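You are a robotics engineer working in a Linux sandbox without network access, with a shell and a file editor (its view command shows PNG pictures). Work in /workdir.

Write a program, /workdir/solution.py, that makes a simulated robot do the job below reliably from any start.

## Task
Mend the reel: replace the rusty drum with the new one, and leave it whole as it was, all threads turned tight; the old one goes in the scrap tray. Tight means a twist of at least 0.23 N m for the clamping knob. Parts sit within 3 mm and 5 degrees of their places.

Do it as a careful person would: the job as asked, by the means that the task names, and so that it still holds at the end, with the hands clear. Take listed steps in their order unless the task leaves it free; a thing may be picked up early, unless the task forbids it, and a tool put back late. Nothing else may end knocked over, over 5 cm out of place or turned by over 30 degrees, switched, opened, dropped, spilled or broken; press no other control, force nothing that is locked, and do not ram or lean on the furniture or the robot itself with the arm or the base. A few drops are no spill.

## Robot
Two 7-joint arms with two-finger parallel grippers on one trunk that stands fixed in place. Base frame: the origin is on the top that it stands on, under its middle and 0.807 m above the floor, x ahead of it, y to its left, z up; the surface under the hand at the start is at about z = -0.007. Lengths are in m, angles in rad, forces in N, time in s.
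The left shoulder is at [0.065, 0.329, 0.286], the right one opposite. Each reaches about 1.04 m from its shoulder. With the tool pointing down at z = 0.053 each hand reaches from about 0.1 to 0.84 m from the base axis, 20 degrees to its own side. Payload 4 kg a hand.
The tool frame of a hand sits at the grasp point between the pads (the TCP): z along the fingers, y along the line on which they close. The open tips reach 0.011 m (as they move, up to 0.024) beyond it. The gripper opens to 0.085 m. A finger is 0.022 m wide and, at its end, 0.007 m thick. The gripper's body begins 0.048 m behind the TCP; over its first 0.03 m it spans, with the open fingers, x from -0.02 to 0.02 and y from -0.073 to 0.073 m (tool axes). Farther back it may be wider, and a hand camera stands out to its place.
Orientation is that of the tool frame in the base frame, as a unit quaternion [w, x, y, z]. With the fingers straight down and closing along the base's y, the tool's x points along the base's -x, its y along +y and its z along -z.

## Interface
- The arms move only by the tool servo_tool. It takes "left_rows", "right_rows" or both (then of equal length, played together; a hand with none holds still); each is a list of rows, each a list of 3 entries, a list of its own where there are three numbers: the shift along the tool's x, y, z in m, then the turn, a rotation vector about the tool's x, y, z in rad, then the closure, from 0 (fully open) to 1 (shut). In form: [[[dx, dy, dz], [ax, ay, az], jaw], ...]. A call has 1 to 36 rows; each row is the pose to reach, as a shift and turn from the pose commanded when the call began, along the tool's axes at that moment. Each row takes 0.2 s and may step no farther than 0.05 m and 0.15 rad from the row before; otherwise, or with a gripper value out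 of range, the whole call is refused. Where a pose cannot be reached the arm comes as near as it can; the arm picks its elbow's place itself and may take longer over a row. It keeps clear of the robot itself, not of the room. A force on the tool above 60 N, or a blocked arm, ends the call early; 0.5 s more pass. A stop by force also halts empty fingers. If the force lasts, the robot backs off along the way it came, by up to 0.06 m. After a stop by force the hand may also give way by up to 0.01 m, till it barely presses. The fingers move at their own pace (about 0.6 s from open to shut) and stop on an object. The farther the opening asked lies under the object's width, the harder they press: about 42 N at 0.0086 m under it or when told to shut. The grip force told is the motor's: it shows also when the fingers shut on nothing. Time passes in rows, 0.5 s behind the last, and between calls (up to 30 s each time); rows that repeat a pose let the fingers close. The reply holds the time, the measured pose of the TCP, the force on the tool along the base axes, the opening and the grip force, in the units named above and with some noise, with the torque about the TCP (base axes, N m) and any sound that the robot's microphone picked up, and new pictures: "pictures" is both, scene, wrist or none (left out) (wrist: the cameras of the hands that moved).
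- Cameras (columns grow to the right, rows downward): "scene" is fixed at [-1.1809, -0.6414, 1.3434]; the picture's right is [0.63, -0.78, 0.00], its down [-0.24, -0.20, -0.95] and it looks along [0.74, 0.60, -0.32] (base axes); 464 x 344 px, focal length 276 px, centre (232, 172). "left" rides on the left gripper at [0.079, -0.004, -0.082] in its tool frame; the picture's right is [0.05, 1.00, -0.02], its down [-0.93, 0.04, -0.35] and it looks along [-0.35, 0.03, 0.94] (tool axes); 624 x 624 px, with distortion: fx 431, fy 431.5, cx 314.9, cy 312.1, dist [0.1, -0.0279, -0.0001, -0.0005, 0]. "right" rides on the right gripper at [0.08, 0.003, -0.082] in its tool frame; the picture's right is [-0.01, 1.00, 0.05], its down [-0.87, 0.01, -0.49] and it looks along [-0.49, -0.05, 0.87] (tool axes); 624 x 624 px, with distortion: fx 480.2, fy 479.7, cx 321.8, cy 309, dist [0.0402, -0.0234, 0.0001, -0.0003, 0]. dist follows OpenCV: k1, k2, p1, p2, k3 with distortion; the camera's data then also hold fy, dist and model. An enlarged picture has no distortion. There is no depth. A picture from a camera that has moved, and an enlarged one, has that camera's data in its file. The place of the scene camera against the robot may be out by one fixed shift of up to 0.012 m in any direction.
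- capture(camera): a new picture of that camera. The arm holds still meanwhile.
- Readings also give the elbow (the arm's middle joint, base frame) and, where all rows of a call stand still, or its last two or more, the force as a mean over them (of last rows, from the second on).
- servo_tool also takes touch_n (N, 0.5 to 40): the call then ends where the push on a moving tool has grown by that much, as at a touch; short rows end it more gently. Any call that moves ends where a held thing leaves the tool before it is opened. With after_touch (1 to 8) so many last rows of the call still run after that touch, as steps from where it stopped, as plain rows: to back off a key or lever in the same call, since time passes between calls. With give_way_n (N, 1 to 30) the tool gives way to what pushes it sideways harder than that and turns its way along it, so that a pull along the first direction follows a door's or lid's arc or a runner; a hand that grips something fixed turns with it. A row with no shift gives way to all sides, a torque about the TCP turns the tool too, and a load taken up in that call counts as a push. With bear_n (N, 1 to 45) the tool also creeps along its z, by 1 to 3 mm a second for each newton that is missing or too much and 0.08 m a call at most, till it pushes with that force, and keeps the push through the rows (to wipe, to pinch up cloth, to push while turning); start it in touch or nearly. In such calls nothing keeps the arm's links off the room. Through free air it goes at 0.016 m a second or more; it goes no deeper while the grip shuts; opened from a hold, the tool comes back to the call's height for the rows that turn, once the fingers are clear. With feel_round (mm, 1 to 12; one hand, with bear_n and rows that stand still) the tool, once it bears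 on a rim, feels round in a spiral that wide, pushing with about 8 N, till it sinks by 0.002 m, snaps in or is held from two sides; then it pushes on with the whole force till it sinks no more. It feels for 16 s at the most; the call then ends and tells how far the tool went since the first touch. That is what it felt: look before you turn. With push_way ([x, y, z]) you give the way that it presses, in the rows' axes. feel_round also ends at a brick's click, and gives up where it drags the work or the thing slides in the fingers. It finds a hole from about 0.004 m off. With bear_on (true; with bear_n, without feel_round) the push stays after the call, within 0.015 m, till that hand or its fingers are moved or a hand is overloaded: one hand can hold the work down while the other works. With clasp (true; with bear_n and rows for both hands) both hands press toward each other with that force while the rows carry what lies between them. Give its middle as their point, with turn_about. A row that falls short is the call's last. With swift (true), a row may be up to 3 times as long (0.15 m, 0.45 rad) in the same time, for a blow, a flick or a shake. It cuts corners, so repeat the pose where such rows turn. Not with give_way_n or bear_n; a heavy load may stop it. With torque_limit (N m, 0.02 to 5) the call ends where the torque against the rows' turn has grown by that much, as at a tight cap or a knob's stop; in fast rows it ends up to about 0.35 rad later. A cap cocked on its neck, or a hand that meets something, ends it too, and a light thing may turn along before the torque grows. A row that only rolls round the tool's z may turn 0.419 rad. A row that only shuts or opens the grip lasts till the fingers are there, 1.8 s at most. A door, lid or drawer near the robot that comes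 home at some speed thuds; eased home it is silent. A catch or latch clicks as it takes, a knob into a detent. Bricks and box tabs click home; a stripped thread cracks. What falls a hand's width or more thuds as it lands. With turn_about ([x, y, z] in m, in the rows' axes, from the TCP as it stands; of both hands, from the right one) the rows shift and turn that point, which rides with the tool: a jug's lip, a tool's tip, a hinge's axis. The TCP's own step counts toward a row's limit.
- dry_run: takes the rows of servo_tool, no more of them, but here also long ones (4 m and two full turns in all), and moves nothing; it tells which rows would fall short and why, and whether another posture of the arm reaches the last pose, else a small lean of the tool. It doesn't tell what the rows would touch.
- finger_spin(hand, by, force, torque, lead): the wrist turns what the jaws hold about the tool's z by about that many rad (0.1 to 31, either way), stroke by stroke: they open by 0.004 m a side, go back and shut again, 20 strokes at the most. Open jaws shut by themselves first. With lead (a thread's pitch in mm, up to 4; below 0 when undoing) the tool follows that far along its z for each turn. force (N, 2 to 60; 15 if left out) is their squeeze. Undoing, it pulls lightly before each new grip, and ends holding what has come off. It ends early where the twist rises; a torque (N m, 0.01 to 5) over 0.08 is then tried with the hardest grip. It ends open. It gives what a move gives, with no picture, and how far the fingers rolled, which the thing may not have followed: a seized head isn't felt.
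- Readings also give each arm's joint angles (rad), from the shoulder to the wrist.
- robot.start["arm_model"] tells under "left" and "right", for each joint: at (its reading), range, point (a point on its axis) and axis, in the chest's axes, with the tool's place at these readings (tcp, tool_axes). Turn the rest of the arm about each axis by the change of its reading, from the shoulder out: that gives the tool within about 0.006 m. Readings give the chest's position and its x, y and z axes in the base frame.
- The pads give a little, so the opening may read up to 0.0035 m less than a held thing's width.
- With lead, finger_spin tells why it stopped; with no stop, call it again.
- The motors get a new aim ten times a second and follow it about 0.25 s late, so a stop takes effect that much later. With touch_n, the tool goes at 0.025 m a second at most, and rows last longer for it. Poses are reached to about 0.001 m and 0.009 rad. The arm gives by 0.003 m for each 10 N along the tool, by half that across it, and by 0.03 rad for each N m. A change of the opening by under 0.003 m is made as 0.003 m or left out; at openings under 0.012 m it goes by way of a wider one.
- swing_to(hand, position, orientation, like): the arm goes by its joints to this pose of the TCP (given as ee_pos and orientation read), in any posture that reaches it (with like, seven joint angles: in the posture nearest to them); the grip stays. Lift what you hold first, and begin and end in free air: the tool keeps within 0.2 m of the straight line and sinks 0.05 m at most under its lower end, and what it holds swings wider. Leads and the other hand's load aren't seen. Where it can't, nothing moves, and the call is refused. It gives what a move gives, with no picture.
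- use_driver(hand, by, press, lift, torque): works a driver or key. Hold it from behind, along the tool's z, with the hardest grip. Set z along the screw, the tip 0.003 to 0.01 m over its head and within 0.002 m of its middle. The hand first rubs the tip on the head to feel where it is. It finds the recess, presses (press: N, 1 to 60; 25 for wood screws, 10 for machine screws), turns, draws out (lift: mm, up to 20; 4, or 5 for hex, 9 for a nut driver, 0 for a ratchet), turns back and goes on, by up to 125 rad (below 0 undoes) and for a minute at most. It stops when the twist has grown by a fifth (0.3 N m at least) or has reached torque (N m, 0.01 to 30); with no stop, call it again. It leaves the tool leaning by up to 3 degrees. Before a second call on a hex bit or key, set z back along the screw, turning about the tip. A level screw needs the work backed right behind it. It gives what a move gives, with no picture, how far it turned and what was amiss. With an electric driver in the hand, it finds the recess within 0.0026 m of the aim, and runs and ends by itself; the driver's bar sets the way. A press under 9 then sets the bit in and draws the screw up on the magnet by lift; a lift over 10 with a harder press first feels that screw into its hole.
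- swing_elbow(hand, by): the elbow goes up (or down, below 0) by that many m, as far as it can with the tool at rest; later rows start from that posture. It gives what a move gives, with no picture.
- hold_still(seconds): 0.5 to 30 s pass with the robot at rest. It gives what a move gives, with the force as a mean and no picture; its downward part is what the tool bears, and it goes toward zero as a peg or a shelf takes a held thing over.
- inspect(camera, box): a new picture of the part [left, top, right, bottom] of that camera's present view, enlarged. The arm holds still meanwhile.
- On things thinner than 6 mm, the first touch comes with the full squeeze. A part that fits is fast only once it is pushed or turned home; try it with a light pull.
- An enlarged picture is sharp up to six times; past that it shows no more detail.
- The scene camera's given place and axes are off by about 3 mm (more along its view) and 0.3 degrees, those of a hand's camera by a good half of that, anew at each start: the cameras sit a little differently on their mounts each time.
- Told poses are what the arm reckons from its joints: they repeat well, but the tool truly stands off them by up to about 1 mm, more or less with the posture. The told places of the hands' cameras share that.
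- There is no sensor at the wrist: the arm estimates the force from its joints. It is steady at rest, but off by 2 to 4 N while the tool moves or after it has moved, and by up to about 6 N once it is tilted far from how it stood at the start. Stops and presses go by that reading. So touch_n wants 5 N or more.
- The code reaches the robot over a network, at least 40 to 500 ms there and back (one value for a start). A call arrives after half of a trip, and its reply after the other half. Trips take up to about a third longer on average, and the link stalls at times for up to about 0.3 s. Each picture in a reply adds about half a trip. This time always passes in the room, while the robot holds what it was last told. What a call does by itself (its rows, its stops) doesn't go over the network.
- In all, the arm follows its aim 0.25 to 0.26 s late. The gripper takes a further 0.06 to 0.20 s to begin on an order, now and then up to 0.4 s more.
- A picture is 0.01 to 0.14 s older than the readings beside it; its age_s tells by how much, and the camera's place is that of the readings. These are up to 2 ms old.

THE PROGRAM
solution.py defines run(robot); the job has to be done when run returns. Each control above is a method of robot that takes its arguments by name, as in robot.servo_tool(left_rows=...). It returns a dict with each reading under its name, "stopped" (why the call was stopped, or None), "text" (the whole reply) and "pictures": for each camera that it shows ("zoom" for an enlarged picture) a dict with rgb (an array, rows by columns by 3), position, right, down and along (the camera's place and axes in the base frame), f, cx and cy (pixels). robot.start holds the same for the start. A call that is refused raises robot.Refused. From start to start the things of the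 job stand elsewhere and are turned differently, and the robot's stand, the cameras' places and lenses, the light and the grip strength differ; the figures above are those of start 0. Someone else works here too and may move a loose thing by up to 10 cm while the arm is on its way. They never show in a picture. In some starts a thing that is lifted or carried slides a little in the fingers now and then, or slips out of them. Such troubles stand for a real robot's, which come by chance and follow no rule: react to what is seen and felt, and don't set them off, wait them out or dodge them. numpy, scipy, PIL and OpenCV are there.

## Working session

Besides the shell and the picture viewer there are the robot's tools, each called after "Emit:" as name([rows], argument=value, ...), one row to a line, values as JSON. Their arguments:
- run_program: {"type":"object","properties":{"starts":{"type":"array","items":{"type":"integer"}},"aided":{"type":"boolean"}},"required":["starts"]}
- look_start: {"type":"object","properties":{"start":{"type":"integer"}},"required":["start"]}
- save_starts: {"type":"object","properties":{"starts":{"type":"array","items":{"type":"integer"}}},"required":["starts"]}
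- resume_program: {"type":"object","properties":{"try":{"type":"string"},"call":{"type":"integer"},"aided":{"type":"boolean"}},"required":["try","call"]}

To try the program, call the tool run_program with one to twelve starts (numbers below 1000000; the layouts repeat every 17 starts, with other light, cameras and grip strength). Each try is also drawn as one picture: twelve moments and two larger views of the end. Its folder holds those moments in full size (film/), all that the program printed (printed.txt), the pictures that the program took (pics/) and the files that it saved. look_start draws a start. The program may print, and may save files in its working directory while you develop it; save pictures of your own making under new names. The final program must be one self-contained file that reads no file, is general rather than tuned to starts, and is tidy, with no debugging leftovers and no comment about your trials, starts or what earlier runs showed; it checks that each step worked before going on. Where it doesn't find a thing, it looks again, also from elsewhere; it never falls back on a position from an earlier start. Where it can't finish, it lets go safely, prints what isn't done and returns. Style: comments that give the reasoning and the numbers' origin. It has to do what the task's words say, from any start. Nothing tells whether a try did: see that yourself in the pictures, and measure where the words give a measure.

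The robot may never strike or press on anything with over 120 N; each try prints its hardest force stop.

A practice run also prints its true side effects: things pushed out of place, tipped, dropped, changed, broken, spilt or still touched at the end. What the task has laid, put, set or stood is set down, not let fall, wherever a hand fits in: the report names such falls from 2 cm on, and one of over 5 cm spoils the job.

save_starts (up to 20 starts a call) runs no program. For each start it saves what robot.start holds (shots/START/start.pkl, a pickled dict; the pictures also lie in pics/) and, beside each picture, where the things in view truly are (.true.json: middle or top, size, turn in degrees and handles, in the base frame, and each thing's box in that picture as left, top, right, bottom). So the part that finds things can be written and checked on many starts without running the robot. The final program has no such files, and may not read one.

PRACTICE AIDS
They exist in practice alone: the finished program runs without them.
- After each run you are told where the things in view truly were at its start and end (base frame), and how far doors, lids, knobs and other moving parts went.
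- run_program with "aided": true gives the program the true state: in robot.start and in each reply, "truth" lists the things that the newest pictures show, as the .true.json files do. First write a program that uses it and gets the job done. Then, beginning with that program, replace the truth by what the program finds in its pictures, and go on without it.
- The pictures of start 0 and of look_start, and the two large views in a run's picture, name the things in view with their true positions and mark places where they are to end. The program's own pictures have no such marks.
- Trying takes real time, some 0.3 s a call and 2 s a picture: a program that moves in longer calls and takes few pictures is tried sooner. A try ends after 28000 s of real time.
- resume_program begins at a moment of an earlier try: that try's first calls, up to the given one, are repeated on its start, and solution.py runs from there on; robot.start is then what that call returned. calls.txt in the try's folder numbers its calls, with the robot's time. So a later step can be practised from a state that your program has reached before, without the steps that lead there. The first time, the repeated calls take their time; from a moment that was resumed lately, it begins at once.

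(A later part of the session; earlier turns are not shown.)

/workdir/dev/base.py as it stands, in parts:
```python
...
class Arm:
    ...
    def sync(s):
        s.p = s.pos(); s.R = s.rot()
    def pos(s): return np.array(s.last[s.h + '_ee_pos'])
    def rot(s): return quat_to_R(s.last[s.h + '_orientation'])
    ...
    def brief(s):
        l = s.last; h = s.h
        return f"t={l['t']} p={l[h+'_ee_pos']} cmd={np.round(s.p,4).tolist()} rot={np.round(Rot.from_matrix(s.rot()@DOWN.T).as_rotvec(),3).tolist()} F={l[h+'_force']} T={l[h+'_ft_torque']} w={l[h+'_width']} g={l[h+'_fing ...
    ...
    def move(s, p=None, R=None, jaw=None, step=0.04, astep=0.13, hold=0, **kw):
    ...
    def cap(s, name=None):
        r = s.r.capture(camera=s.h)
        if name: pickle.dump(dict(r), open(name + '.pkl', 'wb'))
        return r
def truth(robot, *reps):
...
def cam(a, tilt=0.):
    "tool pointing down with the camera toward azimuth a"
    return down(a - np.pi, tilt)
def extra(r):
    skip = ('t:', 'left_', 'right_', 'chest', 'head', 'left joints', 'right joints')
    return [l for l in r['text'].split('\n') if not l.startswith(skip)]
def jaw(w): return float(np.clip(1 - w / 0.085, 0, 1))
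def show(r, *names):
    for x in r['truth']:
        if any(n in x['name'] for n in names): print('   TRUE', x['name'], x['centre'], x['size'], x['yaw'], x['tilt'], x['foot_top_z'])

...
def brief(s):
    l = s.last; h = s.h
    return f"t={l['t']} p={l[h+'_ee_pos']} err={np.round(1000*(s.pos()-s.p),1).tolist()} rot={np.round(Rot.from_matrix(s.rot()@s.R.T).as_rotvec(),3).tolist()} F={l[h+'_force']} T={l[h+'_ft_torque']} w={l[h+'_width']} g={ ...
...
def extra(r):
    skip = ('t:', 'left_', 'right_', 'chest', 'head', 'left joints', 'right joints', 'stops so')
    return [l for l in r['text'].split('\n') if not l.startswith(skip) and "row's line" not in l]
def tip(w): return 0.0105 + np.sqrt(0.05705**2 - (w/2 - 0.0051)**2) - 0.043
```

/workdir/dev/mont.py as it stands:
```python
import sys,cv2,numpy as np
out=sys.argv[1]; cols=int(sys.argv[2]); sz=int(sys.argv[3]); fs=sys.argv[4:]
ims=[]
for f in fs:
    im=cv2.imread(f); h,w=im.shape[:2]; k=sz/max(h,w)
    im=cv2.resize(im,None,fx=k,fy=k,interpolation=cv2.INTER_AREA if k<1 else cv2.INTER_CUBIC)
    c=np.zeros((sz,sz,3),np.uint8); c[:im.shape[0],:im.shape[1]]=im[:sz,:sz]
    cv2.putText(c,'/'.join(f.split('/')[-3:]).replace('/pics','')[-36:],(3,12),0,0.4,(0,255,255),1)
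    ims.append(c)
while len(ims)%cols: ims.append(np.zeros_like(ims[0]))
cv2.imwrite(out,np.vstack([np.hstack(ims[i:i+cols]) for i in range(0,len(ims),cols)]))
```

View /tmp/a.png

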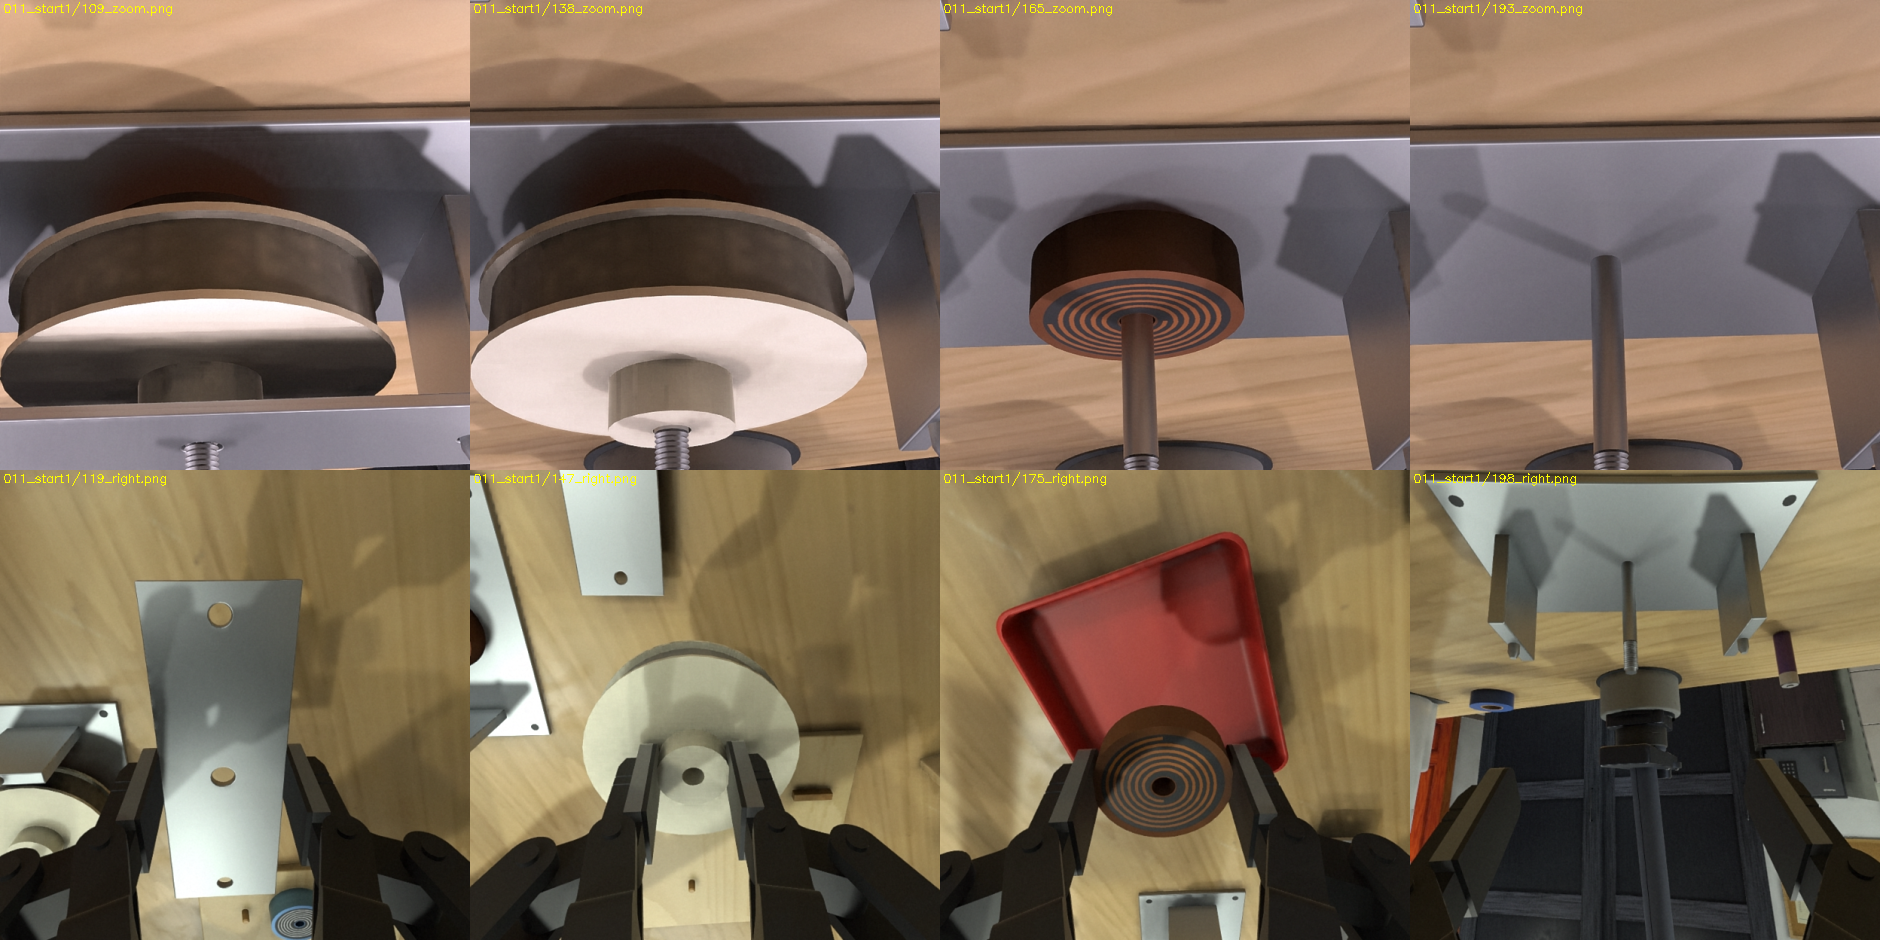

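```bash
cd /workdir && tail -1 runs/011_start1/calls.txt; cat > dev/e6.py <<'EOF'
def run(robot):
    A = Arm(robot, 'right'); A.jaw = 0.0
    c = np.array([0.2187, -0.0548]); yaw = np.radians(-107) + np.pi
    def settle(p, R):
        for i in range(2):
            dp = np.array(p) - A.pos(); dR = R @ A.rot().T
            A.move(A.p + dp, dR @ A.R)
        A.p = np.array(p, float); A.R = R
    def lower(z, **kw):
        A.move([A.p[0], A.p[1], z], step=0.002, touch_n=6, **kw); print('lower', z, A.brief(), extra(A.last))
    A.move([c[0], c[1], 0.14], cam(yaw)); settle([c[0], c[1], 0.14], cam(yaw))
    A.move([0.355, -0.241, 0.1], jaw=jaw(0.068)); A.cap(); A.move([0.355, -0.241, 0.06]); settle([0.355, -0.241, 0.06], cam(yaw)); A.cap()
    lower(0.010 + tip(0.051)); A.move(jaw=jaw(0.04), hold=2); A.move([0.355, -0.241, 0.11], step=0.01); A.cap()
    for off in (0.003, 0.002, 0.001, 0):
        p = [c[0] + off, c[1], 0.10]; A.move(p); settle(p, cam(yaw)); show(A.cap(), 'new', 'frame')
        lower(0.08); show(A.cap(), 'new', 'frame')
        if not A.last['stopped']: break
        A.move(p)
    lower(0.024); A.move(jaw=jaw(0.066), hold=2); A.move([A.p[0], A.p[1], 0.11]); r = A.cap(); show(r, 'new', 'frame')
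    c = np.array(truth(robot, r)['reel frame']['centre'][:2])
    # spool
    A.move([0.36, -0.13, 0.09], jaw=jaw(0.045)); settle([0.36, -0.13, 0.09], cam(yaw)); A.cap(); lower(0.0466); A.move(jaw=jaw(0.018), hold=2); A.move([0.36, -0.13, 0.125], step=0.01)
    p = [c[0], c[1], 0.125]; A.move(p); settle(p, cam(yaw)); show(A.cap(), 'spool', 'frame'); lower(0.062)
    A.move(jaw=jaw(0.045), hold=2); A.move([A.p[0], A.p[1], 0.11]); r = A.cap(); show(r, 'spool', 'frame')
    # plate: first onto the flat bench, then up again
    A.move([0.36, 0.0, 0.09], jaw=jaw(0.062)); settle([0.36, 0.0, 0.09], cam(yaw)); A.cap(); lower(0.012 + tip(0.048)); A.move(jaw=jaw(0.04), hold=2); print(A.brief())
    A.move([0.36, 0.0, 0.06]); A.move([0.43, 0.03, 0.06]); lower(0.015); A.move(jaw=jaw(0.062), hold=2); A.move([0.43, 0.03, 0.07]); show(A.cap(), 'plate')
    A.move(jaw=jaw(0.056)); lower(0.015); z = A.pos()[2]; A.move([A.p[0], A.p[1], z + tip(0.048) - tip(0.056) + 0.0005]); print(A.brief())
    A.move(jaw=jaw(0.04), hold=2); print(A.brief()); A.move([0.43, 0.03, 0.11], step=0.01); print(A.brief()); show(A.cap(), 'plate')
    p = [c[0], c[1], 0.10]; A.move(p); settle(p, cam(yaw)); r = A.cap(); show(r, 'plate', 'frame')
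    T = truth(robot, r); d = np.array(T['reel frame']['centre']) - T['side plate']['centre']; d[2] = 0; settle(A.p + d, A.R); lower(0.07)
    A.move(jaw=jaw(0.062), hold=2); A.move([A.p[0], A.p[1], 0.11]); r = A.cap(); show(r, 'plate', 'frame')
    A.move([0.36, 0.0, 0.09], jaw=jaw(0.05)); settle([0.36, 0.0, 0.07], cam(yaw)); A.cap(); lower(0.028); A.move(jaw=jaw(0.02), hold=2); print(A.brief())
    A.move([0.36, 0.0, 0.105]); p = [c[0], c[1], 0.105]; A.move(p); settle(p, cam(yaw)); show(A.cap(), 'knob', 'frame'); lower(0.08); show(A.cap(), 'knob', 'frame')
EOF
cat dev/base.py dev/e6.py > solution.py
```

```text
171 474.8 s capture
```

Emit:
resume_program(try="011_start1", call=171, aided=true)

```text
start 1: the program crashed; ended at 535 s after 44 calls; force stops 0; side effects: none; picture: runs/012_start1/film.png
truly, at the start (base frame, m): reel frame middle [0.217, -0.054, 0.034], turned -111.0 degrees; new drum middle [0.355, -0.241, 0.015], turned 124.0 degrees; strap spool middle [0.217, -0.054, 0.035], turned -111.0 degrees; side plate middle [0.217, -0.054, 0.053], turned -111.0 degrees; clamping knob middle [0.217, -0.054, 0.063], turned 2.0 degrees; reel scrap top [0.281, 0.229, 0.004], turned -90.0 degrees; reel leaflet middle [0.633, -0.023, 0.267], turned -87.0 degrees; leaflet riser middle [0.615, -0.024, 0.067], turned -87.0 degrees; reel parts board middle [0.345, -0.311, 0.008], turned -106.0 degrees; label roll lid middle [0.67, -0.362, 0.094], turned to -0.0 degrees (shut 0.0, open 100.0); postage label printer middle [0.625, -0.363, 0.044], turned -88.0 degrees; scrap tray middle [0.281, 0.229, 0.014], turned -90.0 degrees; punch lever middle [0.635, 0.442, 0.283], turned to -0.0 degrees (shut 0.0, open 60.0)
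truly, at the end (base frame, m): reel frame middle [0.219, -0.055, 0.034], turned -107.0 degrees; new drum middle [0.218, -0.055, 0.011], turned 124.0 degrees; strap spool middle [0.362, -0.131, 0.016], turned -108.0 degrees; side plate middle [0.36, -0.001, 0.018], turned -107.0 degrees; rusty drum middle [0.281, 0.229, 0.011], turned -108.0 degrees; reel scrap top [0.281, 0.229, 0.004], turned -90.0 degrees; reel parts board middle [0.345, -0.311, 0.008], turned -106.0 degrees; leaflet riser middle [0.615, -0.024, 0.067], turned -87.0 degrees; reel leaflet middle [0.633, -0.023, 0.267], turned -87.0 degrees; postage label printer middle [0.625, -0.363, 0.044], turned -88.0 degrees; scrap tray middle [0.281, 0.229, 0.014], turned -90.0 degrees; label roll lid middle [0.67, -0.362, 0.094], turned to -0.0 degrees (shut 0.0, open 100.0); punch waste drawer middle [0.54, 0.44, 0.012], slid to 0.0 (shut 0.0, open 0.118)
truly, parts that move: label roll lid turns from 0 (shut) to 100 (open) degrees: -0 at the start, -0 to -0 on the way, -0 at the end; punch lever turns from 0 (shut) to 60 (open) degrees: -0 at the start, -0 to -0 on the way, -0 at the end; punch waste drawer slides from 0 (shut) to 118 (open) mm: 0 at the start, 0 to 0 on the way, 0 at the end; middle left bench drawer slides from 0 (shut) to 450 (open) mm: 0 at the start, 0 to 0 on the way, 0 at the end
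 0.069]
   TRUE new drum [0.221, -0.055, 0.084] [0.051, 0.051, 0.015] 124.0 0 [0.077, 0.092]
lower 0.08 t=509.3 p=[0.2212, -0.0544, 0.0919] err=[0.5, 0.4, -0.0] rot=[0.0, 0.0, -0.007] F=[-0.2, -3.3, -0.7] T=[0.31, 0.05, -0.01] w=0.0507 g=80.0 q37=-0.209,0.059 STOP []
   TRUE reel frame [0.219, -0.055, 0.034] [0.162, 0.099, 0.069] -107.0 0 [0.0, 0.069]
   TRUE new drum [0.221, -0.055, 0.076] [0.051, 0.051, 0.015] 124.0 0 [0.069, 0.084]
   TRUE reel frame [0.219, -0.055, 0.034] [0.162, 0.099, 0.069] -107.0 0 [0.0, 0.069]
   TRUE new drum [0.22, -0.055, 0.084] [0.051, 0.051, 0.015] 124.0 0 [0.076, 0.092]
lower 0.08 t=516.9 p=[0.2192, -0.0548, 0.08] err=[-0.5, 0.0, 0.0] rot=[0.0, 0.0, 0.001] F=[0.5, -2.0, 0.5] T=[0.27, 0.07, -0.1] w=0.0507 g=80.6 q37=-0.199,0.045  []
   TRUE reel frame [0.219, -0.055, 0.034] [0.162, 0.099, 0.069] -107.0 0 [0.0, 0.069]
   TRUE new drum [0.219, -0.055, 0.064] [0.051, 0.051, 0.015] 124.0 0 [0.057, 0.072]
lower 0.024 t=519.2 p=[0.2192, -0.0547, 0.0747] err=[-0.5, 0.1, -0.0] rot=[0.0, 0.0, 0.001] F=[-0.2, -1.7, 2.1] T=[0.17, 0.03, -0.02] w=0.0507 g=80.1 q37=-0.192,0.04 STOP []
   TRUE reel frame [0.219, -0.055, 0.034] [0.162, 0.099, 0.069] -107.0 0 [0.0, 0.069]
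   TRUE new drum [0.218, -0.055, 0.011] [0.051, 0.051, 0.015] 124.0 0 [0.003, 0.019]
lower 0.0466 t=532.0 p=[0.3601, -0.1299, 0.0468] err=[0.1, 0.1, 0.2] rot=[0.001, -0.004, -0.004] F=[0.2, -0.4, 1.1] T=[0.11, 0.14, 0.1] w=0.0449 g=0.1 q37=-0.168,0.468  []
Traceback (most recent call last):
  File "solution.py", line 145, in run
    A.move([0.36, -0.13, 0.09], jaw=jaw(0.045)); settle([0.36, -0.13, 0.09], cam(yaw)); A.cap(); lower(0.0466); A.move(jaw=jaw(0.018), hold=2); A.move([0.36, -0.13, 0.125], step=0.01)
                                                                                                                                                ~~~~~~^^^^^^^^^^^^^^^^^^^^^^^^^^^^^^^^^
  File "solution.py", line 111, in go
    raise RuntimeError(s.brief() + str(extra(s.last)))
RuntimeError: t=535.3 p=[0.3593, -0.1301, 0.0901] err=[-0.7, -0.1, 43.5] rot=[0.002, -0.003, -0.004] F=[1.0, -1.5, 1.2] T=[0.24, 0.18, -0.24] w=0.0177 g=0.2 q37=-0.216,0.501 STOP['stopped in row 5 (right hand): the held thing left the tool; the commanded pose is now the measured one']
```

```bash
cd /workdir && tail -1 runs/012_start1/calls.txt; python3 - <<'EOF'
s=open('dev/e6.py').read()
a=s.index("    A.move([c[0], c[1], 0.14]"); b=s.index("    # spool")
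s=s[:a]+s[b:].replace("0.36, -0.13,","0.362, -0.131,")
open('dev/e7.py','w').write(s)
EOF
cat dev/base.py dev/e7.py > solution.py
```

```text
215 535.3 s servo_tool
```

Emit:
resume_program(try="012_start1", call=215, aided=true)

```text
start 1: the program crashed; ended at 614 s after 40 calls; force stops 0; side effects: none; picture: runs/013_start1/film.png
truly, at the start (base frame, m): reel frame middle [0.217, -0.054, 0.034], turned -111.0 degrees; new drum middle [0.355, -0.241, 0.015], turned 124.0 degrees; strap spool middle [0.217, -0.054, 0.035], turned -111.0 degrees; side plate middle [0.217, -0.054, 0.053], turned -111.0 degrees; clamping knob middle [0.217, -0.054, 0.063], turned 2.0 degrees; reel scrap top [0.281, 0.229, 0.004], turned -90.0 degrees; reel leaflet middle [0.633, -0.023, 0.267], turned -87.0 degrees; leaflet riser middle [0.615, -0.024, 0.067], turned -87.0 degrees; reel parts board middle [0.345, -0.311, 0.008], turned -106.0 degrees; label roll lid middle [0.67, -0.362, 0.094], turned to -0.0 degrees (shut 0.0, open 100.0); postage label printer middle [0.625, -0.363, 0.044], turned -88.0 degrees; scrap tray middle [0.281, 0.229, 0.014], turned -90.0 degrees; punch lever middle [0.635, 0.442, 0.283], turned to -0.0 degrees (shut 0.0, open 60.0)
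truly, at the end (base frame, m): reel frame middle [0.219, -0.055, 0.034], turned -107.0 degrees; new drum middle [0.218, -0.055, 0.011], turned 124.0 degrees; strap spool middle [0.364, -0.129, 0.016], turned -108.0 degrees; side plate middle [0.433, 0.03, 0.001], turned -107.0 degrees; clamping knob middle [0.36, -0.001, 0.008], turned 35.0 degrees; rusty drum middle [0.281, 0.229, 0.011], turned -108.0 degrees; reel scrap top [0.281, 0.229, 0.004], turned -90.0 degrees; alkaline battery middle [0.084, -0.156, 0.025], turned -169.0 degrees; sticky tape middle [0.023, 0.201, 0.009], turned -107.0 degrees; reel parts board middle [0.345, -0.311, 0.008], turned -106.0 degrees; punch waste drawer middle [0.54, 0.44, 0.012], slid to 0.0 (shut 0.0, open 0.118)
truly, parts that move: label roll lid turns from 0 (shut) to 100 (open) degrees: -0 at the start, -0 to -0 on the way, -0 at the end; punch lever turns from 0 (shut) to 60 (open) degrees: -0 at the start, -0 to -0 on the way, -0 at the end; punch waste drawer slides from 0 (shut) to 118 (open) mm: 0 at the start, 0 to 0 on the way, 0 at the end
g=83.3 q37=-0.223,0.208 
lower 0.015 t=584.8 p=[0.4302, 0.0296, 0.0212] err=[0.2, -0.4, -0.0] rot=[0.0, 0.0, -0.004] F=[-0.4, -1.4, 1.0] T=[0.12, 0.0, -0.01] w=0.0476 g=82.6 q37=-0.23,0.291 STOP []
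   TRUE side plate [0.43, 0.03, 0.001] [0.141, 0.048, 0.003] -107.0 0 [0.0, 0.002]
lower 0.015 t=595.8 p=[0.4304, 0.0294, 0.0196] err=[0.4, -0.6, -0.0] rot=[0.0, 0.0, -0.004] F=[-0.8, -1.9, 1.5] T=[0.22, -0.04, -0.02] w=0.0561 g=0.2 q37=-0.23,0.29 STOP []
t=596.8 p=[0.4303, 0.0296, 0.0216] err=[0.3, -0.4, -0.1] rot=[0.002, 0.001, -0.004] F=[-0.9, -1.4, 1.2] T=[0.2, -0.08, -0.14] w=0.0558 g=0.0 q37=-0.232,0.291 
t=598.5 p=[0.4312, 0.0306, 0.0249] err=[1.2, 0.6, 3.2] rot=[0.001, -0.002, -0.004] F=[-3.0, -0.6, 7.0] T=[0.2, -0.13, -0.07] w=0.0401 g=0.5 q37=-0.234,0.293 
t=601.1 p=[0.4307, 0.03, 0.1101] err=[0.7, 0.0, 0.1] rot=[0.001, -0.002, -0.004] F=[0.9, -2.3, 0.0] T=[0.1, 0.15, -0.26] w=0.0394 g=0.1 q37=-0.274,0.325 
   TRUE side plate [0.433, 0.03, 0.001] [0.141, 0.048, 0.003] -107.0 0 [0.0, 0.002]
   TRUE reel frame [0.219, -0.055, 0.034] [0.162, 0.099, 0.069] -107.0 0 [0.0, 0.069]
   TRUE side plate [0.433, 0.03, 0.001] [0.141, 0.048, 0.003] -107.0 0 [0.0, 0.002]
Traceback (most recent call last):
  File "solution.py", line 144, in run
    T = truth(robot, r); d = np.array(T['reel frame']['centre']) - T['side plate']['centre']; d[2] = 0; settle(A.p + d, A.R); lower(0.07)
                                                                                                                              ~~~~~^^^^^^
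  File "solution.py", line 133, in lower
    A.move([A.p[0], A.p[1], z], step=0.002, touch_n=6, **kw); print('lower', z, A.brief(), extra(A.last))
    ~~~~~~^^^^^^^^^^^^^^^^^^^^^^^^^^^^^^^^^^^^^^^^^^^^^^^^^^
  File "solution.py", line 112, in go
    if 'out of reach' in s.last['text']: raise RuntimeError(s.brief() + str(extra(s.last)))
                                         ^^^^^^^^^^^^^^^^^^^^^^^^^^^^^^^^^^^^^^^^^^^^^^^^^^
RuntimeError: t=614.3 p=[0.0046, -0.1376, 0.0946] err=[-0.1, 2.2, -5.4] rot=[-0.009, -0.002, -0.007] F=[0.0, -1.7, 0.4] T=[0.23, 0.08, 0.08] w=0.0394 g=0.2 q37=-1.504,-1.916 ['right hand out of reach, approached as far as the arm can: row 4 (row 4: joint 4 at its end (1 is at the shoulder); short by 0.004 m and 0.0 rad)']
```

```bash
cd /workdir && head -8 runs/013_start1/printed.txt | cut -c1-220; P=runs/013_start1/pics; F=($(ls $P/*_right.png)); G=($(ls runs/012_start1/pics/*_right.png)); python3 dev/mont.py /tmp/a.png 4 400 ${G[-1]} ${F[@]:0:7}; sed -n 208,226p runs/013_start1/calls.txt | tr '\n' ';'
```

```text
lower 0.0466 t=544.8 p=[0.3617, -0.1307, 0.0539] err=[-0.3, 0.3, -0.0] rot=[-0.001, 0.004, 0.003] F=[0.9, -1.6, 1.7] T=[0.34, 0.07, -0.05] w=0.0452 g=0.0 q37=-0.188,0.485 STOP []
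   TRUE reel frame [0.219, -0.055, 0.034] [0.162, 0.099, 0.069] -107.0 0 [0.0, 0.069]
   TRUE strap spool [0.364, -0.129, 0.016] [0.09, 0.09, 0.032] -108.0 0 [0.0, 0.032]
lower 0.062 t=560.5 p=[0.2181, -0.0544, 0.0617] err=[-0.6, 0.4, -0.3] rot=[0.001, -0.004, -0.004] F=[0.8, -0.4, 0.5] T=[0.13, 0.1, -0.05] w=0.0184 g=0.1 q37=-0.216,-0.044  []
   TRUE reel frame [0.219, -0.055, 0.034] [0.162, 0.099, 0.069] -107.0 0 [0.0, 0.069]
   TRUE strap spool [0.364, -0.129, 0.016] [0.09, 0.09, 0.032] -108.0 0 [0.0, 0.032]
lower 0.033328361483515354 t=574.7 p=[0.3602, -0.0006, 0.0331] err=[0.2, -0.6, -0.2] rot=[-0.002, 0.003, -0.004] F=[0.9, 0.2, 0.2] T=[-0.15, 0.18, 0.06] w=0.0626 g=0.1 q37=-0.223,0.208  []
t=577.0 p=[0.3601, -0.0007, 0.0331] err=[0.1, -0.7, -0.2] rot=[-0.002, 0.003, -0.004] F=[0.7, 0.3, 0.5] T=[-0.16, 0.17, 0.06] w=0.0476 g=83.3 q37=-0.223,0.208 
208 522.2 s capture;209 524.4 s servo_tool;210 525.4 s servo_tool;211 526.3 s servo_tool;212 526.6 s capture;213 532.0 s servo_tool;214 533.8 s servo_tool;215 536.1 s servo_tool;216 537.3 s servo_tool;217 538.3 s servo_tool;218 539.3 s servo_tool;219 539.6 s capture;220 544.8 s servo_tool;221 546.5 s servo_tool;222 548.9 s servo_tool;223 550.9 s servo_tool;224 551.9 s servo_tool;225 552.9 s servo_tool;226 553.2 s capture;
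```

View /tmp/a.png

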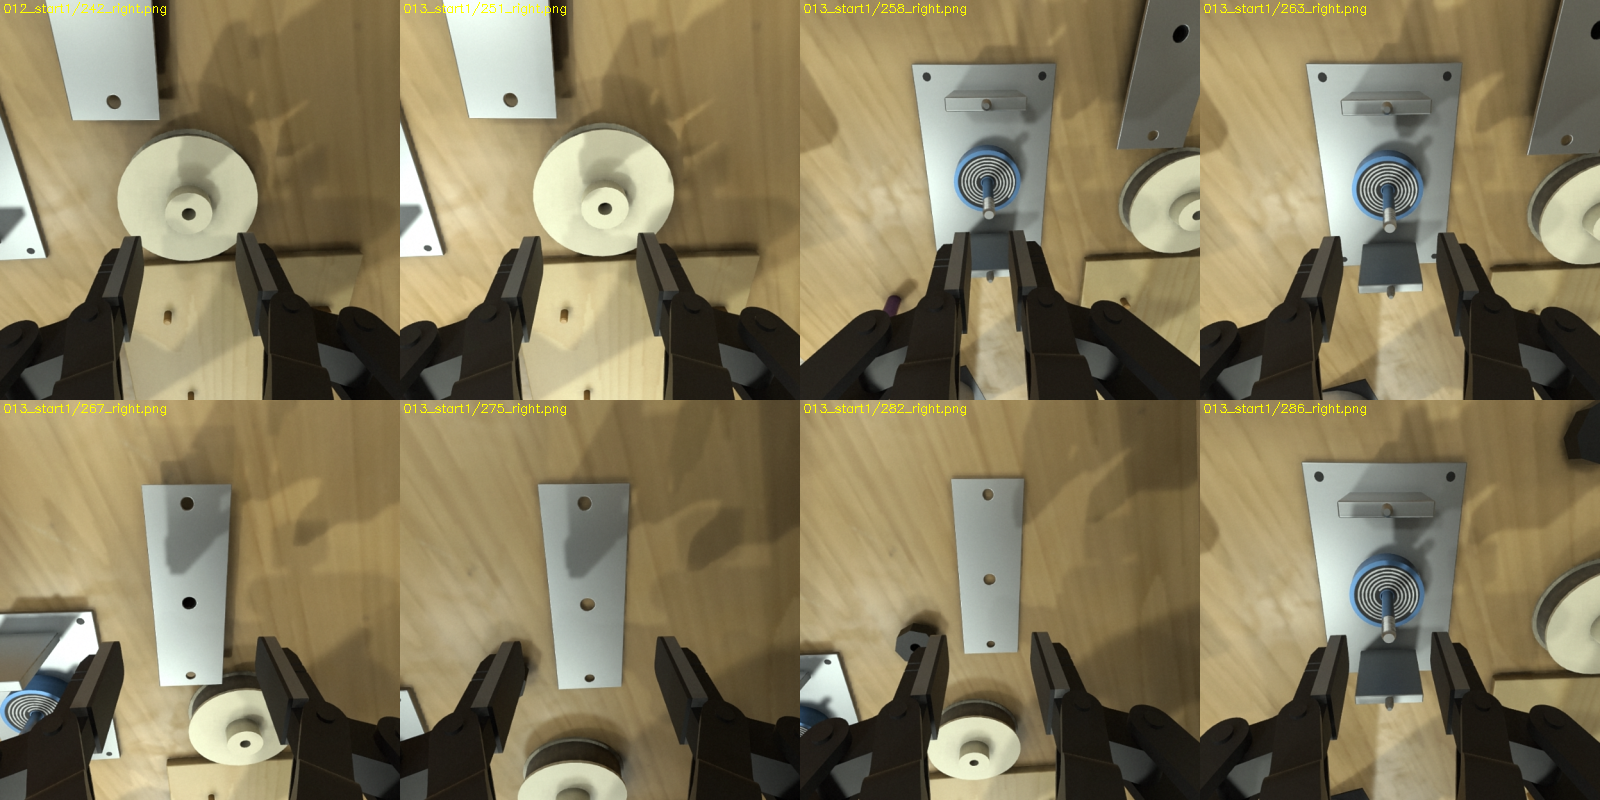

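```bash
cd /workdir && tail -12 runs/013_start1/calls.txt | tr '\n' ';'; cat > dev/e8.py <<'EOF'
def run(robot):
    A = Arm(robot, 'right'); A.jaw = 0.3
    c = np.array([0.2187, -0.0548]); yaw = np.radians(-107) + np.pi
    def settle(p, R):
        for i in range(2):
            dp = np.array(p) - A.pos(); dR = R @ A.rot().T
            A.move(A.p + dp, dR @ A.R)
        A.p = np.array(p, float); A.R = R
    def lower(z, n=8, **kw):
        A.move([A.p[0], A.p[1], z], step=0.002, touch_n=n, **kw); print('lower', z, A.brief(), extra(A.last))
    def at(n): return np.array(truth(robot, A.cap())[n]['centre'])
    def go(p, w=None):
        A.move(p, cam(yaw), None if w is None else jaw(w)); settle(p, cam(yaw))
    go([0.364, -0.129, 0.09], 0.045); lower(0.0466); A.move(jaw=jaw(0.018), hold=2); A.move([0.36, -0.13, 0.125], step=0.01)
    go([c[0], c[1], 0.125]); d = c - at('strap spool')[:2]; go(A.p + [d[0], d[1], 0]); lower(0.062)
    A.move(jaw=jaw(0.045), hold=2); A.move([A.p[0], A.p[1], 0.11]); r = A.cap(); show(r, 'spool', 'frame')
    for bear, w in [(0, 0.046), (8, 0.045), (8, 0.038), (15, 0.038), (5, 0.045)]:
        go([0.43, 0.03, 0.11], 0.054); p = at('side plate'); go([p[0], p[1], 0.035]); lower(0.015)
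        if bear: 
            A.last = robot.servo_tool(right_rows=[[[0,0,0],[0,0,0],jaw(0.054)]]*4 + [[[0,0,0],[0,0,0],jaw(w)]]*4, bear_n=bear); A.jaw = jaw(w); A.sync()
        else:
            A.move(jaw=jaw(w), hold=2)
        print('bear', bear, w, A.brief(), extra(A.last)); A.move(A.p + [0, 0, 0.02], step=0.004); print(A.brief()); show(A.cap(), 'plate')
        if bear != 5: lower(0.015); A.move(jaw=jaw(0.06), hold=2)
    A.move(A.p + [0, 0, 0.07]); go([c[0], c[1], 0.10]); d = c - at('side plate')[:2]; assert abs(d).max() < 0.01; go(A.p + [d[0], d[1], 0]); lower(0.07)
    A.move(jaw=jaw(0.062), hold=2); A.move([A.p[0], A.p[1], 0.11]); r = A.cap(); show(r, 'plate', 'frame')
    go([0.36, -0.001, 0.11], 0.05); go([0.36, -0.001, 0.06]); lower(0.029); A.move(jaw=jaw(0.02), hold=2); print(A.brief())
    A.move([0.36, 0.0, 0.105]); go([c[0], c[1], 0.105]); d = c - at('clamping knob')[:2]; assert abs(d).max() < 0.01; go(A.p + [d[0], d[1], 0]); lower(0.08); show(A.cap(), 'knob', 'frame')
EOF
cat dev/base.py dev/e8.py > solution.py
```

```text
244 595.8 s servo_tool;245 596.8 s servo_tool;246 598.5 s servo_tool;247 601.1 s servo_tool;248 601.4 s capture;249 604.1 s servo_tool;250 605.1 s servo_tool;251 606.1 s servo_tool;252 606.4 s capture;253 611.8 s servo_tool;254 612.7 s servo_tool;255 614.3 s servo_tool;
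```

Emit:
resume_program(try="013_start1", call=248, aided=true)

```text
start 1: the program ran to its end; ended at 767 s after 110 calls; force stops 0; side effects: reel knob is still touched; picture: runs/014_start1/film.png
truly, at the start (base frame, m): reel frame middle [0.217, -0.054, 0.034], turned -111.0 degrees; new drum middle [0.355, -0.241, 0.015], turned 124.0 degrees; strap spool middle [0.217, -0.054, 0.035], turned -111.0 degrees; side plate middle [0.217, -0.054, 0.053], turned -111.0 degrees; clamping knob middle [0.217, -0.054, 0.063], turned 2.0 degrees; reel scrap top [0.281, 0.229, 0.004], turned -90.0 degrees; reel leaflet middle [0.633, -0.023, 0.267], turned -87.0 degrees; leaflet riser middle [0.615, -0.024, 0.067], turned -87.0 degrees; reel parts board middle [0.345, -0.311, 0.008], turned -106.0 degrees; label roll lid middle [0.67, -0.362, 0.094], turned to -0.0 degrees (shut 0.0, open 100.0); postage label printer middle [0.625, -0.363, 0.044], turned -88.0 degrees; scrap tray middle [0.281, 0.229, 0.014], turned -90.0 degrees; punch lever middle [0.635, 0.442, 0.283], turned to -0.0 degrees (shut 0.0, open 60.0)
truly, at the end (base frame, m): reel frame middle [0.218, -0.055, 0.034], turned -107.0 degrees; strap spool middle [0.218, -0.055, 0.035], turned -107.0 degrees; side plate middle [0.218, -0.055, 0.053], turned -107.0 degrees; clamping knob middle [0.218, -0.055, 0.07], turned 36.0 degrees; rusty drum middle [0.281, 0.229, 0.011], turned -108.0 degrees; reel scrap top [0.281, 0.229, 0.004], turned -90.0 degrees; reel parts board middle [0.345, -0.311, 0.008], turned -106.0 degrees; scrap tray middle [0.281, 0.229, 0.014], turned -90.0 degrees; sticky tape middle [0.023, 0.201, 0.009], turned -107.0 degrees; leaflet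 riser middle [0.615, -0.024, 0.067], turned -87.0 degrees; reel leaflet middle [0.633, -0.023, 0.267], turned -87.0 degrees; punch waste drawer middle [0.54, 0.44, 0.012], slid to 0.0 (shut 0.0, open 0.118)
truly, parts that move: label roll lid turns from 0 (shut) to 100 (open) degrees: -0 at the start, -0 to -0 on the way, -0 at the end; punch lever turns from 0 (shut) to 60 (open) degrees: -0 at the start, -0 to -0 on the way, -0 at the end; punch waste drawer slides from 0 (shut) to 118 (open) mm: 0 at the start, 0 to 0 on the way, 0 at the end
err=[-1.0, -1.2, -0.0] rot=[-0.003, 0.0, 0.002] F=[-1.0, -4.8, 0.2] T=[0.74, -0.17, 0.08] w=0.0476 g=84.2 q37=-0.267,0.267 STOP []
lower 0.015 t=701.2 p=[0.4327, 0.0289, 0.0199] err=[-0.3, -0.1, -0.0] rot=[0.0, 0.0, 0.0] F=[-0.4, -2.7, 0.3] T=[0.45, -0.06, -0.02] w=0.0541 g=0.2 q37=-0.267,0.265 STOP []
bear 15 0.038 t=704.1 p=[0.4343, 0.0297, 0.021] err=[0.0, 0.0, 0.0] rot=[0.0, 0.0, 0.0] F=[-3.0, -6.7, 14.9] T=[0.26, 0.02, 0.0] w=0.0476 g=83.4 q37=-0.269,0.271  []
t=705.9 p=[0.4322, 0.0291, 0.0331] err=[-2.1, -0.6, -7.9] rot=[0.0, 0.0, -0.0] F=[-1.4, -1.2, -1.8] T=[0.21, -0.21, -0.24] w=0.0476 g=83.8 q37=-0.276,0.272 
   TRUE side plate [0.432, 0.029, 0.013] [0.141, 0.048, 0.003] -107.0 0 [0.011, 0.014]
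lower 0.015 t=709.0 p=[0.4325, 0.0292, 0.021] err=[-1.8, -0.5, -0.0] rot=[0.0, 0.0, -0.0] F=[-1.0, -0.8, 1.4] T=[0.13, -0.05, 0.05] w=0.0476 g=83.6 q37=-0.269,0.267 STOP []
lower 0.015 t=720.7 p=[0.4327, 0.0275, 0.02] err=[-0.3, -0.5, -0.0] rot=[0.003, -0.0, 0.001] F=[0.4, -1.8, 2.7] T=[0.23, 0.21, 0.04] w=0.0541 g=0.1 q37=-0.269,0.269 STOP []
bear 5 0.045 t=723.3 p=[0.4326, 0.0285, 0.0211] err=[0.0, 0.0, 0.0] rot=[0.0, 0.0, 0.0] F=[-0.5, -0.7, 4.1] T=[0.33, 0.06, -0.07] w=0.0476 g=33.5 q37=-0.271,0.269  []
t=725.0 p=[0.4334, 0.0278, 0.0398] err=[0.8, -0.7, -1.3] rot=[-0.0, 0.0, -0.0] F=[0.6, -1.9, -1.0] T=[0.2, 0.19, -0.12] w=0.0476 g=33.6 q37=-0.281,0.279 
   TRUE side plate [0.433, 0.028, 0.019] [0.141, 0.048, 0.003] -107.0 0 [0.018, 0.021]
lower 0.07 t=738.7 p=[0.2187, -0.0549, 0.0732] err=[0.3, -0.3, -0.0] rot=[0.002, -0.003, 0.001] F=[-0.4, -1.9, 1.6] T=[0.15, -0.06, -0.03] w=0.0476 g=33.6 q37=-0.291,-0.072 STOP []
   TRUE reel frame [0.219, -0.055, 0.034] [0.162, 0.099, 0.069] -107.0 0 [0.0, 0.069]
   TRUE side plate [0.219, -0.055, 0.053] [0.141, 0.048, 0.003] -107.0 0 [0.052, 0.054]
lower 0.029 t=753.0 p=[0.3597, -0.001, 0.0295] err=[-0.3, 0.0, 0.5] rot=[-0.0, 0.007, -0.009] F=[1.0, -0.8, 0.7] T=[0.22, 0.22, -0.04] w=0.0503 g=0.0 q37=-0.265,0.162  []
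t=754.8 p=[0.3596, -0.0011, 0.0295] err=[-0.4, -0.1, 0.5] rot=[-0.001, 0.004, -0.009] F=[0.9, -1.0, 1.2] T=[0.25, 0.2, -0.03] w=0.032 g=84.7 q37=-0.265,0.162 
lower 0.08 t=766.2 p=[0.2179, -0.0552, 0.0912] err=[-0.5, -0.6, -0.0] rot=[0.0, 0.003, 0.001] F=[0.3, -2.2, 2.6] T=[0.27, 0.0, 0.17] w=0.032 g=85.1 q37=-0.333,-0.04 STOP []
   TRUE reel frame [0.218, -0.055, 0.034] [0.162, 0.099, 0.069] -107.0 0 [0.0, 0.069]
   TRUE clamping knob [0.218, -0.055, 0.07] [0.032, 0.032, 0.017] 36.0 0 [0.061, 0.078]
```

```bash
cd /workdir && sed -n 5,14p runs/014_start1/printed.txt | cut -c1-200; tail -1 runs/014_start1/calls.txt; cat > dev/e9.py <<'EOF'
def run(robot):
    A = Arm(robot, 'right'); A.jaw = jaw(0.02)
    def st(tag):
        T = truth(robot, A.cap()); k = T['clamping knob']; f = T['reel frame']
        l = A.last
        print(tag, 't', l['t'], 'z', l['right_ee_pos'][2], 'roll', round(np.degrees(np.arctan2(A.rot()[1,0], A.rot()[0,0])),1), 'F', l['right_force'], 'T', l['right_ft_torque'][2], 'g', l['right_finger_force'], '| knob', k['foot_top_z'], k['yaw'], 'frame', f['centre'][:2], f['yaw'], extra(l))
    def rows(a, j, n=None, dz=0):
        n = n or int(np.ceil(abs(a) / 0.3))
        return [[[0, 0, dz*k/n], [0, 0, a * k / n], j] for k in range(1, n + 1)]
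    st('start')
    for i in range(16):
        A.last = robot.servo_tool(right_rows=rows(0, jaw(0.044), 1) + rows(-np.pi/2 if i == 0 else -np.pi, jaw(0.044)))
        A.last = robot.servo_tool(right_rows=rows(0, jaw(0.027), 2))
        A.last = robot.servo_tool(right_rows=rows(np.pi, jaw(0.027), dz=0.000625), torque_limit=0.15); st(i)
        if A.last['stopped']: break
EOF
cat dev/base.py dev/e9.py > solution.py
```

```text
lower 0.015 t=641.5 p=[0.4332, 0.03, 0.0199] err=[0.2, 0.0, -0.0] rot=[0.004, -0.005, 0.003] F=[0.1, -0.9, 2.3] T=[0.1, 0.11, 0.01] w=0.0544 g=0.3 q37=-0.265,0.265 STOP []
bear 0 0.046 t=643.1 p=[0.4328, 0.0309, 0.0211] err=[-0.2, 0.9, 1.2] rot=[0.005, -0.004, 0.003] F=[-0.1, 0.0, 3.3] T=[0.24, 0.05, -0.25] w=0.0476 g=25.8 q37=-0.269,0.267  []
t=644.9 p=[0.4333, 0.0303, 0.0399] err=[0.3, 0.3, -0.0] rot=[0.004, -0.005, 0.003] F=[-0.2, -0.1, -2.8] T=[0.01, -0.14, -0.25] w=0.0476 g=24.9 q37=-0.278,0.276 
   TRUE side plate [0.433, 0.03, 0.02] [0.141, 0.048, 0.003] -107.0 0 [0.018, 0.021]
lower 0.015 t=648.6 p=[0.4328, 0.0303, 0.0212] err=[-0.2, 0.3, -0.0] rot=[0.002, -0.003, 0.003] F=[-0.9, -1.8, 0.5] T=[0.21, -0.08, 0.14] w=0.0476 g=26.0 q37=-0.267,0.267 STOP []
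lower 0.015 t=660.6 p=[0.433, 0.0303, 0.0196] err=[-0.0, 0.3, -0.0] rot=[0.002, 0.001, -0.001] F=[1.2, -1.4, 1.8] T=[0.18, 0.25, -0.03] w=0.0544 g=0.1 q37=-0.267,0.265 STOP []
bear 8 0.045 t=663.2 p=[0.4336, 0.0313, 0.0212] err=[0.0, 0.0, 0.0] rot=[0.0, 0.0, 0.0] F=[-0.1, -0.9, 7.9] T=[0.02, 0.2, -0.12] w=0.0476 g=33.6 q37=-0.267,0.265  []
t=665.0 p=[0.433, 0.0304, 0.0373] err=[-0.6, -0.9, -3.9] rot=[-0.002, -0.001, -0.003] F=[0.2, -1.2, -1.4] T=[0.17, 0.0, -0.14] w=0.0476 g=33.1 q37=-0.278,0.271 
   TRUE side plate [0.433, 0.029, 0.017] [0.141, 0.048, 0.003] -107.0 0 [0.016, 0.018]
lower 0.015 t=668.6 p=[0.4328, 0.0303, 0.0213] err=[-0.8, -1.0, -0.0] rot=[-0.0, 0.0, -0.0] F=[-0.9, -1.4, 1.1] T=[0.23, -0.02, 0.12] w=0.0476 g=33.4 q37=-0.267,0.264 STOP []
358 766.5 s capture
```

Emit:
resume_program(try="014_start1", call=358, aided=true)

```text
start 1: the program ran to its end; ended at 781 s after 9 calls; force stops 0; side effects: reel knob is still touched; picture: runs/015_start1/film.png
truly, at the start (base frame, m): reel frame middle [0.217, -0.054, 0.034], turned -111.0 degrees; new drum middle [0.355, -0.241, 0.015], turned 124.0 degrees; strap spool middle [0.217, -0.054, 0.035], turned -111.0 degrees; side plate middle [0.217, -0.054, 0.053], turned -111.0 degrees; clamping knob middle [0.217, -0.054, 0.063], turned 2.0 degrees; reel scrap top [0.281, 0.229, 0.004], turned -90.0 degrees; reel leaflet middle [0.633, -0.023, 0.267], turned -87.0 degrees; leaflet riser middle [0.615, -0.024, 0.067], turned -87.0 degrees; reel parts board middle [0.345, -0.311, 0.008], turned -106.0 degrees; label roll lid middle [0.67, -0.362, 0.094], turned to -0.0 degrees (shut 0.0, open 100.0); postage label printer middle [0.625, -0.363, 0.044], turned -88.0 degrees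; scrap tray middle [0.281, 0.229, 0.014], turned -90.0 degrees; punch lever middle [0.635, 0.442, 0.283], turned to -0.0 degrees (shut 0.0, open 60.0)
truly, at the end (base frame, m): reel frame middle [0.219, -0.055, 0.034], turned -108.0 degrees; strap spool middle [0.219, -0.055, 0.035], turned -108.0 degrees; side plate middle [0.219, -0.055, 0.053], turned -107.0 degrees; clamping knob middle [0.219, -0.055, 0.069], turned -155.0 degrees; rusty drum middle [0.281, 0.229, 0.011], turned -108.0 degrees; reel scrap top [0.281, 0.229, 0.004], turned -90.0 degrees; reel parts board middle [0.345, -0.311, 0.008], turned -106.0 degrees; scrap tray middle [0.281, 0.229, 0.014], turned -90.0 degrees; sticky tape middle [0.023, 0.201, 0.009], turned -107.0 degrees; leaflet riser middle [0.615, -0.024, 0.067], turned -87.0 degrees; reel leaflet middle [0.633, -0.023, 0.267], turned -87.0 degrees; punch waste drawer middle [0.54, 0.44, 0.012], slid to 0.0 (shut 0.0, open 0.118)
truly, parts that move: label roll lid turns from 0 (shut) to 100 (open) degrees: -0 at the start, -0 to -0 on the way, -0 at the end; punch lever turns from 0 (shut) to 60 (open) degrees: -0 at the start, -0 to -0 on the way, -0 at the end; punch waste drawer slides from 0 (shut) to 118 (open) mm: 0 at the start, 0 to 0 on the way, 0 at the end
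start t 765.6 z 0.0914 roll 73.0 F [0.7, -2.1, 1.0] T 0.16 g 84.3 | knob [0.061, 0.078] 35.0 frame [0.218, -0.055] -107.0 ['taken']
0 t 773.5 z 0.0905 roll -17.1 F [-0.5, 0.0, 1.5] T -0.05 g 54.9 | knob [0.061, 0.078] -145.0 frame [0.219, -0.055] -108.0 []
1 t 780.9 z 0.0909 roll 153.1 F [-0.3, -2.8, 0.7] T 0.05 g 51.6 | knob [0.061, 0.078] -155.0 frame [0.219, -0.055] -108.0 ['stopped in row 2 (right hand): the torque grew by the amount asked; the commanded pose is now the measured one']
```

```bash
cd /workdir && python3 - <<'EOF'
s=open('dev/e9.py').read()
s=s[:s.index("    for i in range(16)")]
open('dev/e9h.py','w').write(s)
s+='''
    for i in range(10):
        A.last = robot.finger_spin(hand='right', by=6.28, lead=1.25, force=20, torque=0.3); st(i)
        if A.last['stopped']: break
    for tq in (0.3, 0.4, 0.6, 0.9):
        A.last = robot.finger_spin(hand='right', by=1.0, lead=1.25, force=20, torque=tq); st(tq)
'''
open('dev/e10.py','w').write(s)
EOF
cat dev/base.py dev/e10.py > solution.py
```

```text
(no output)
```

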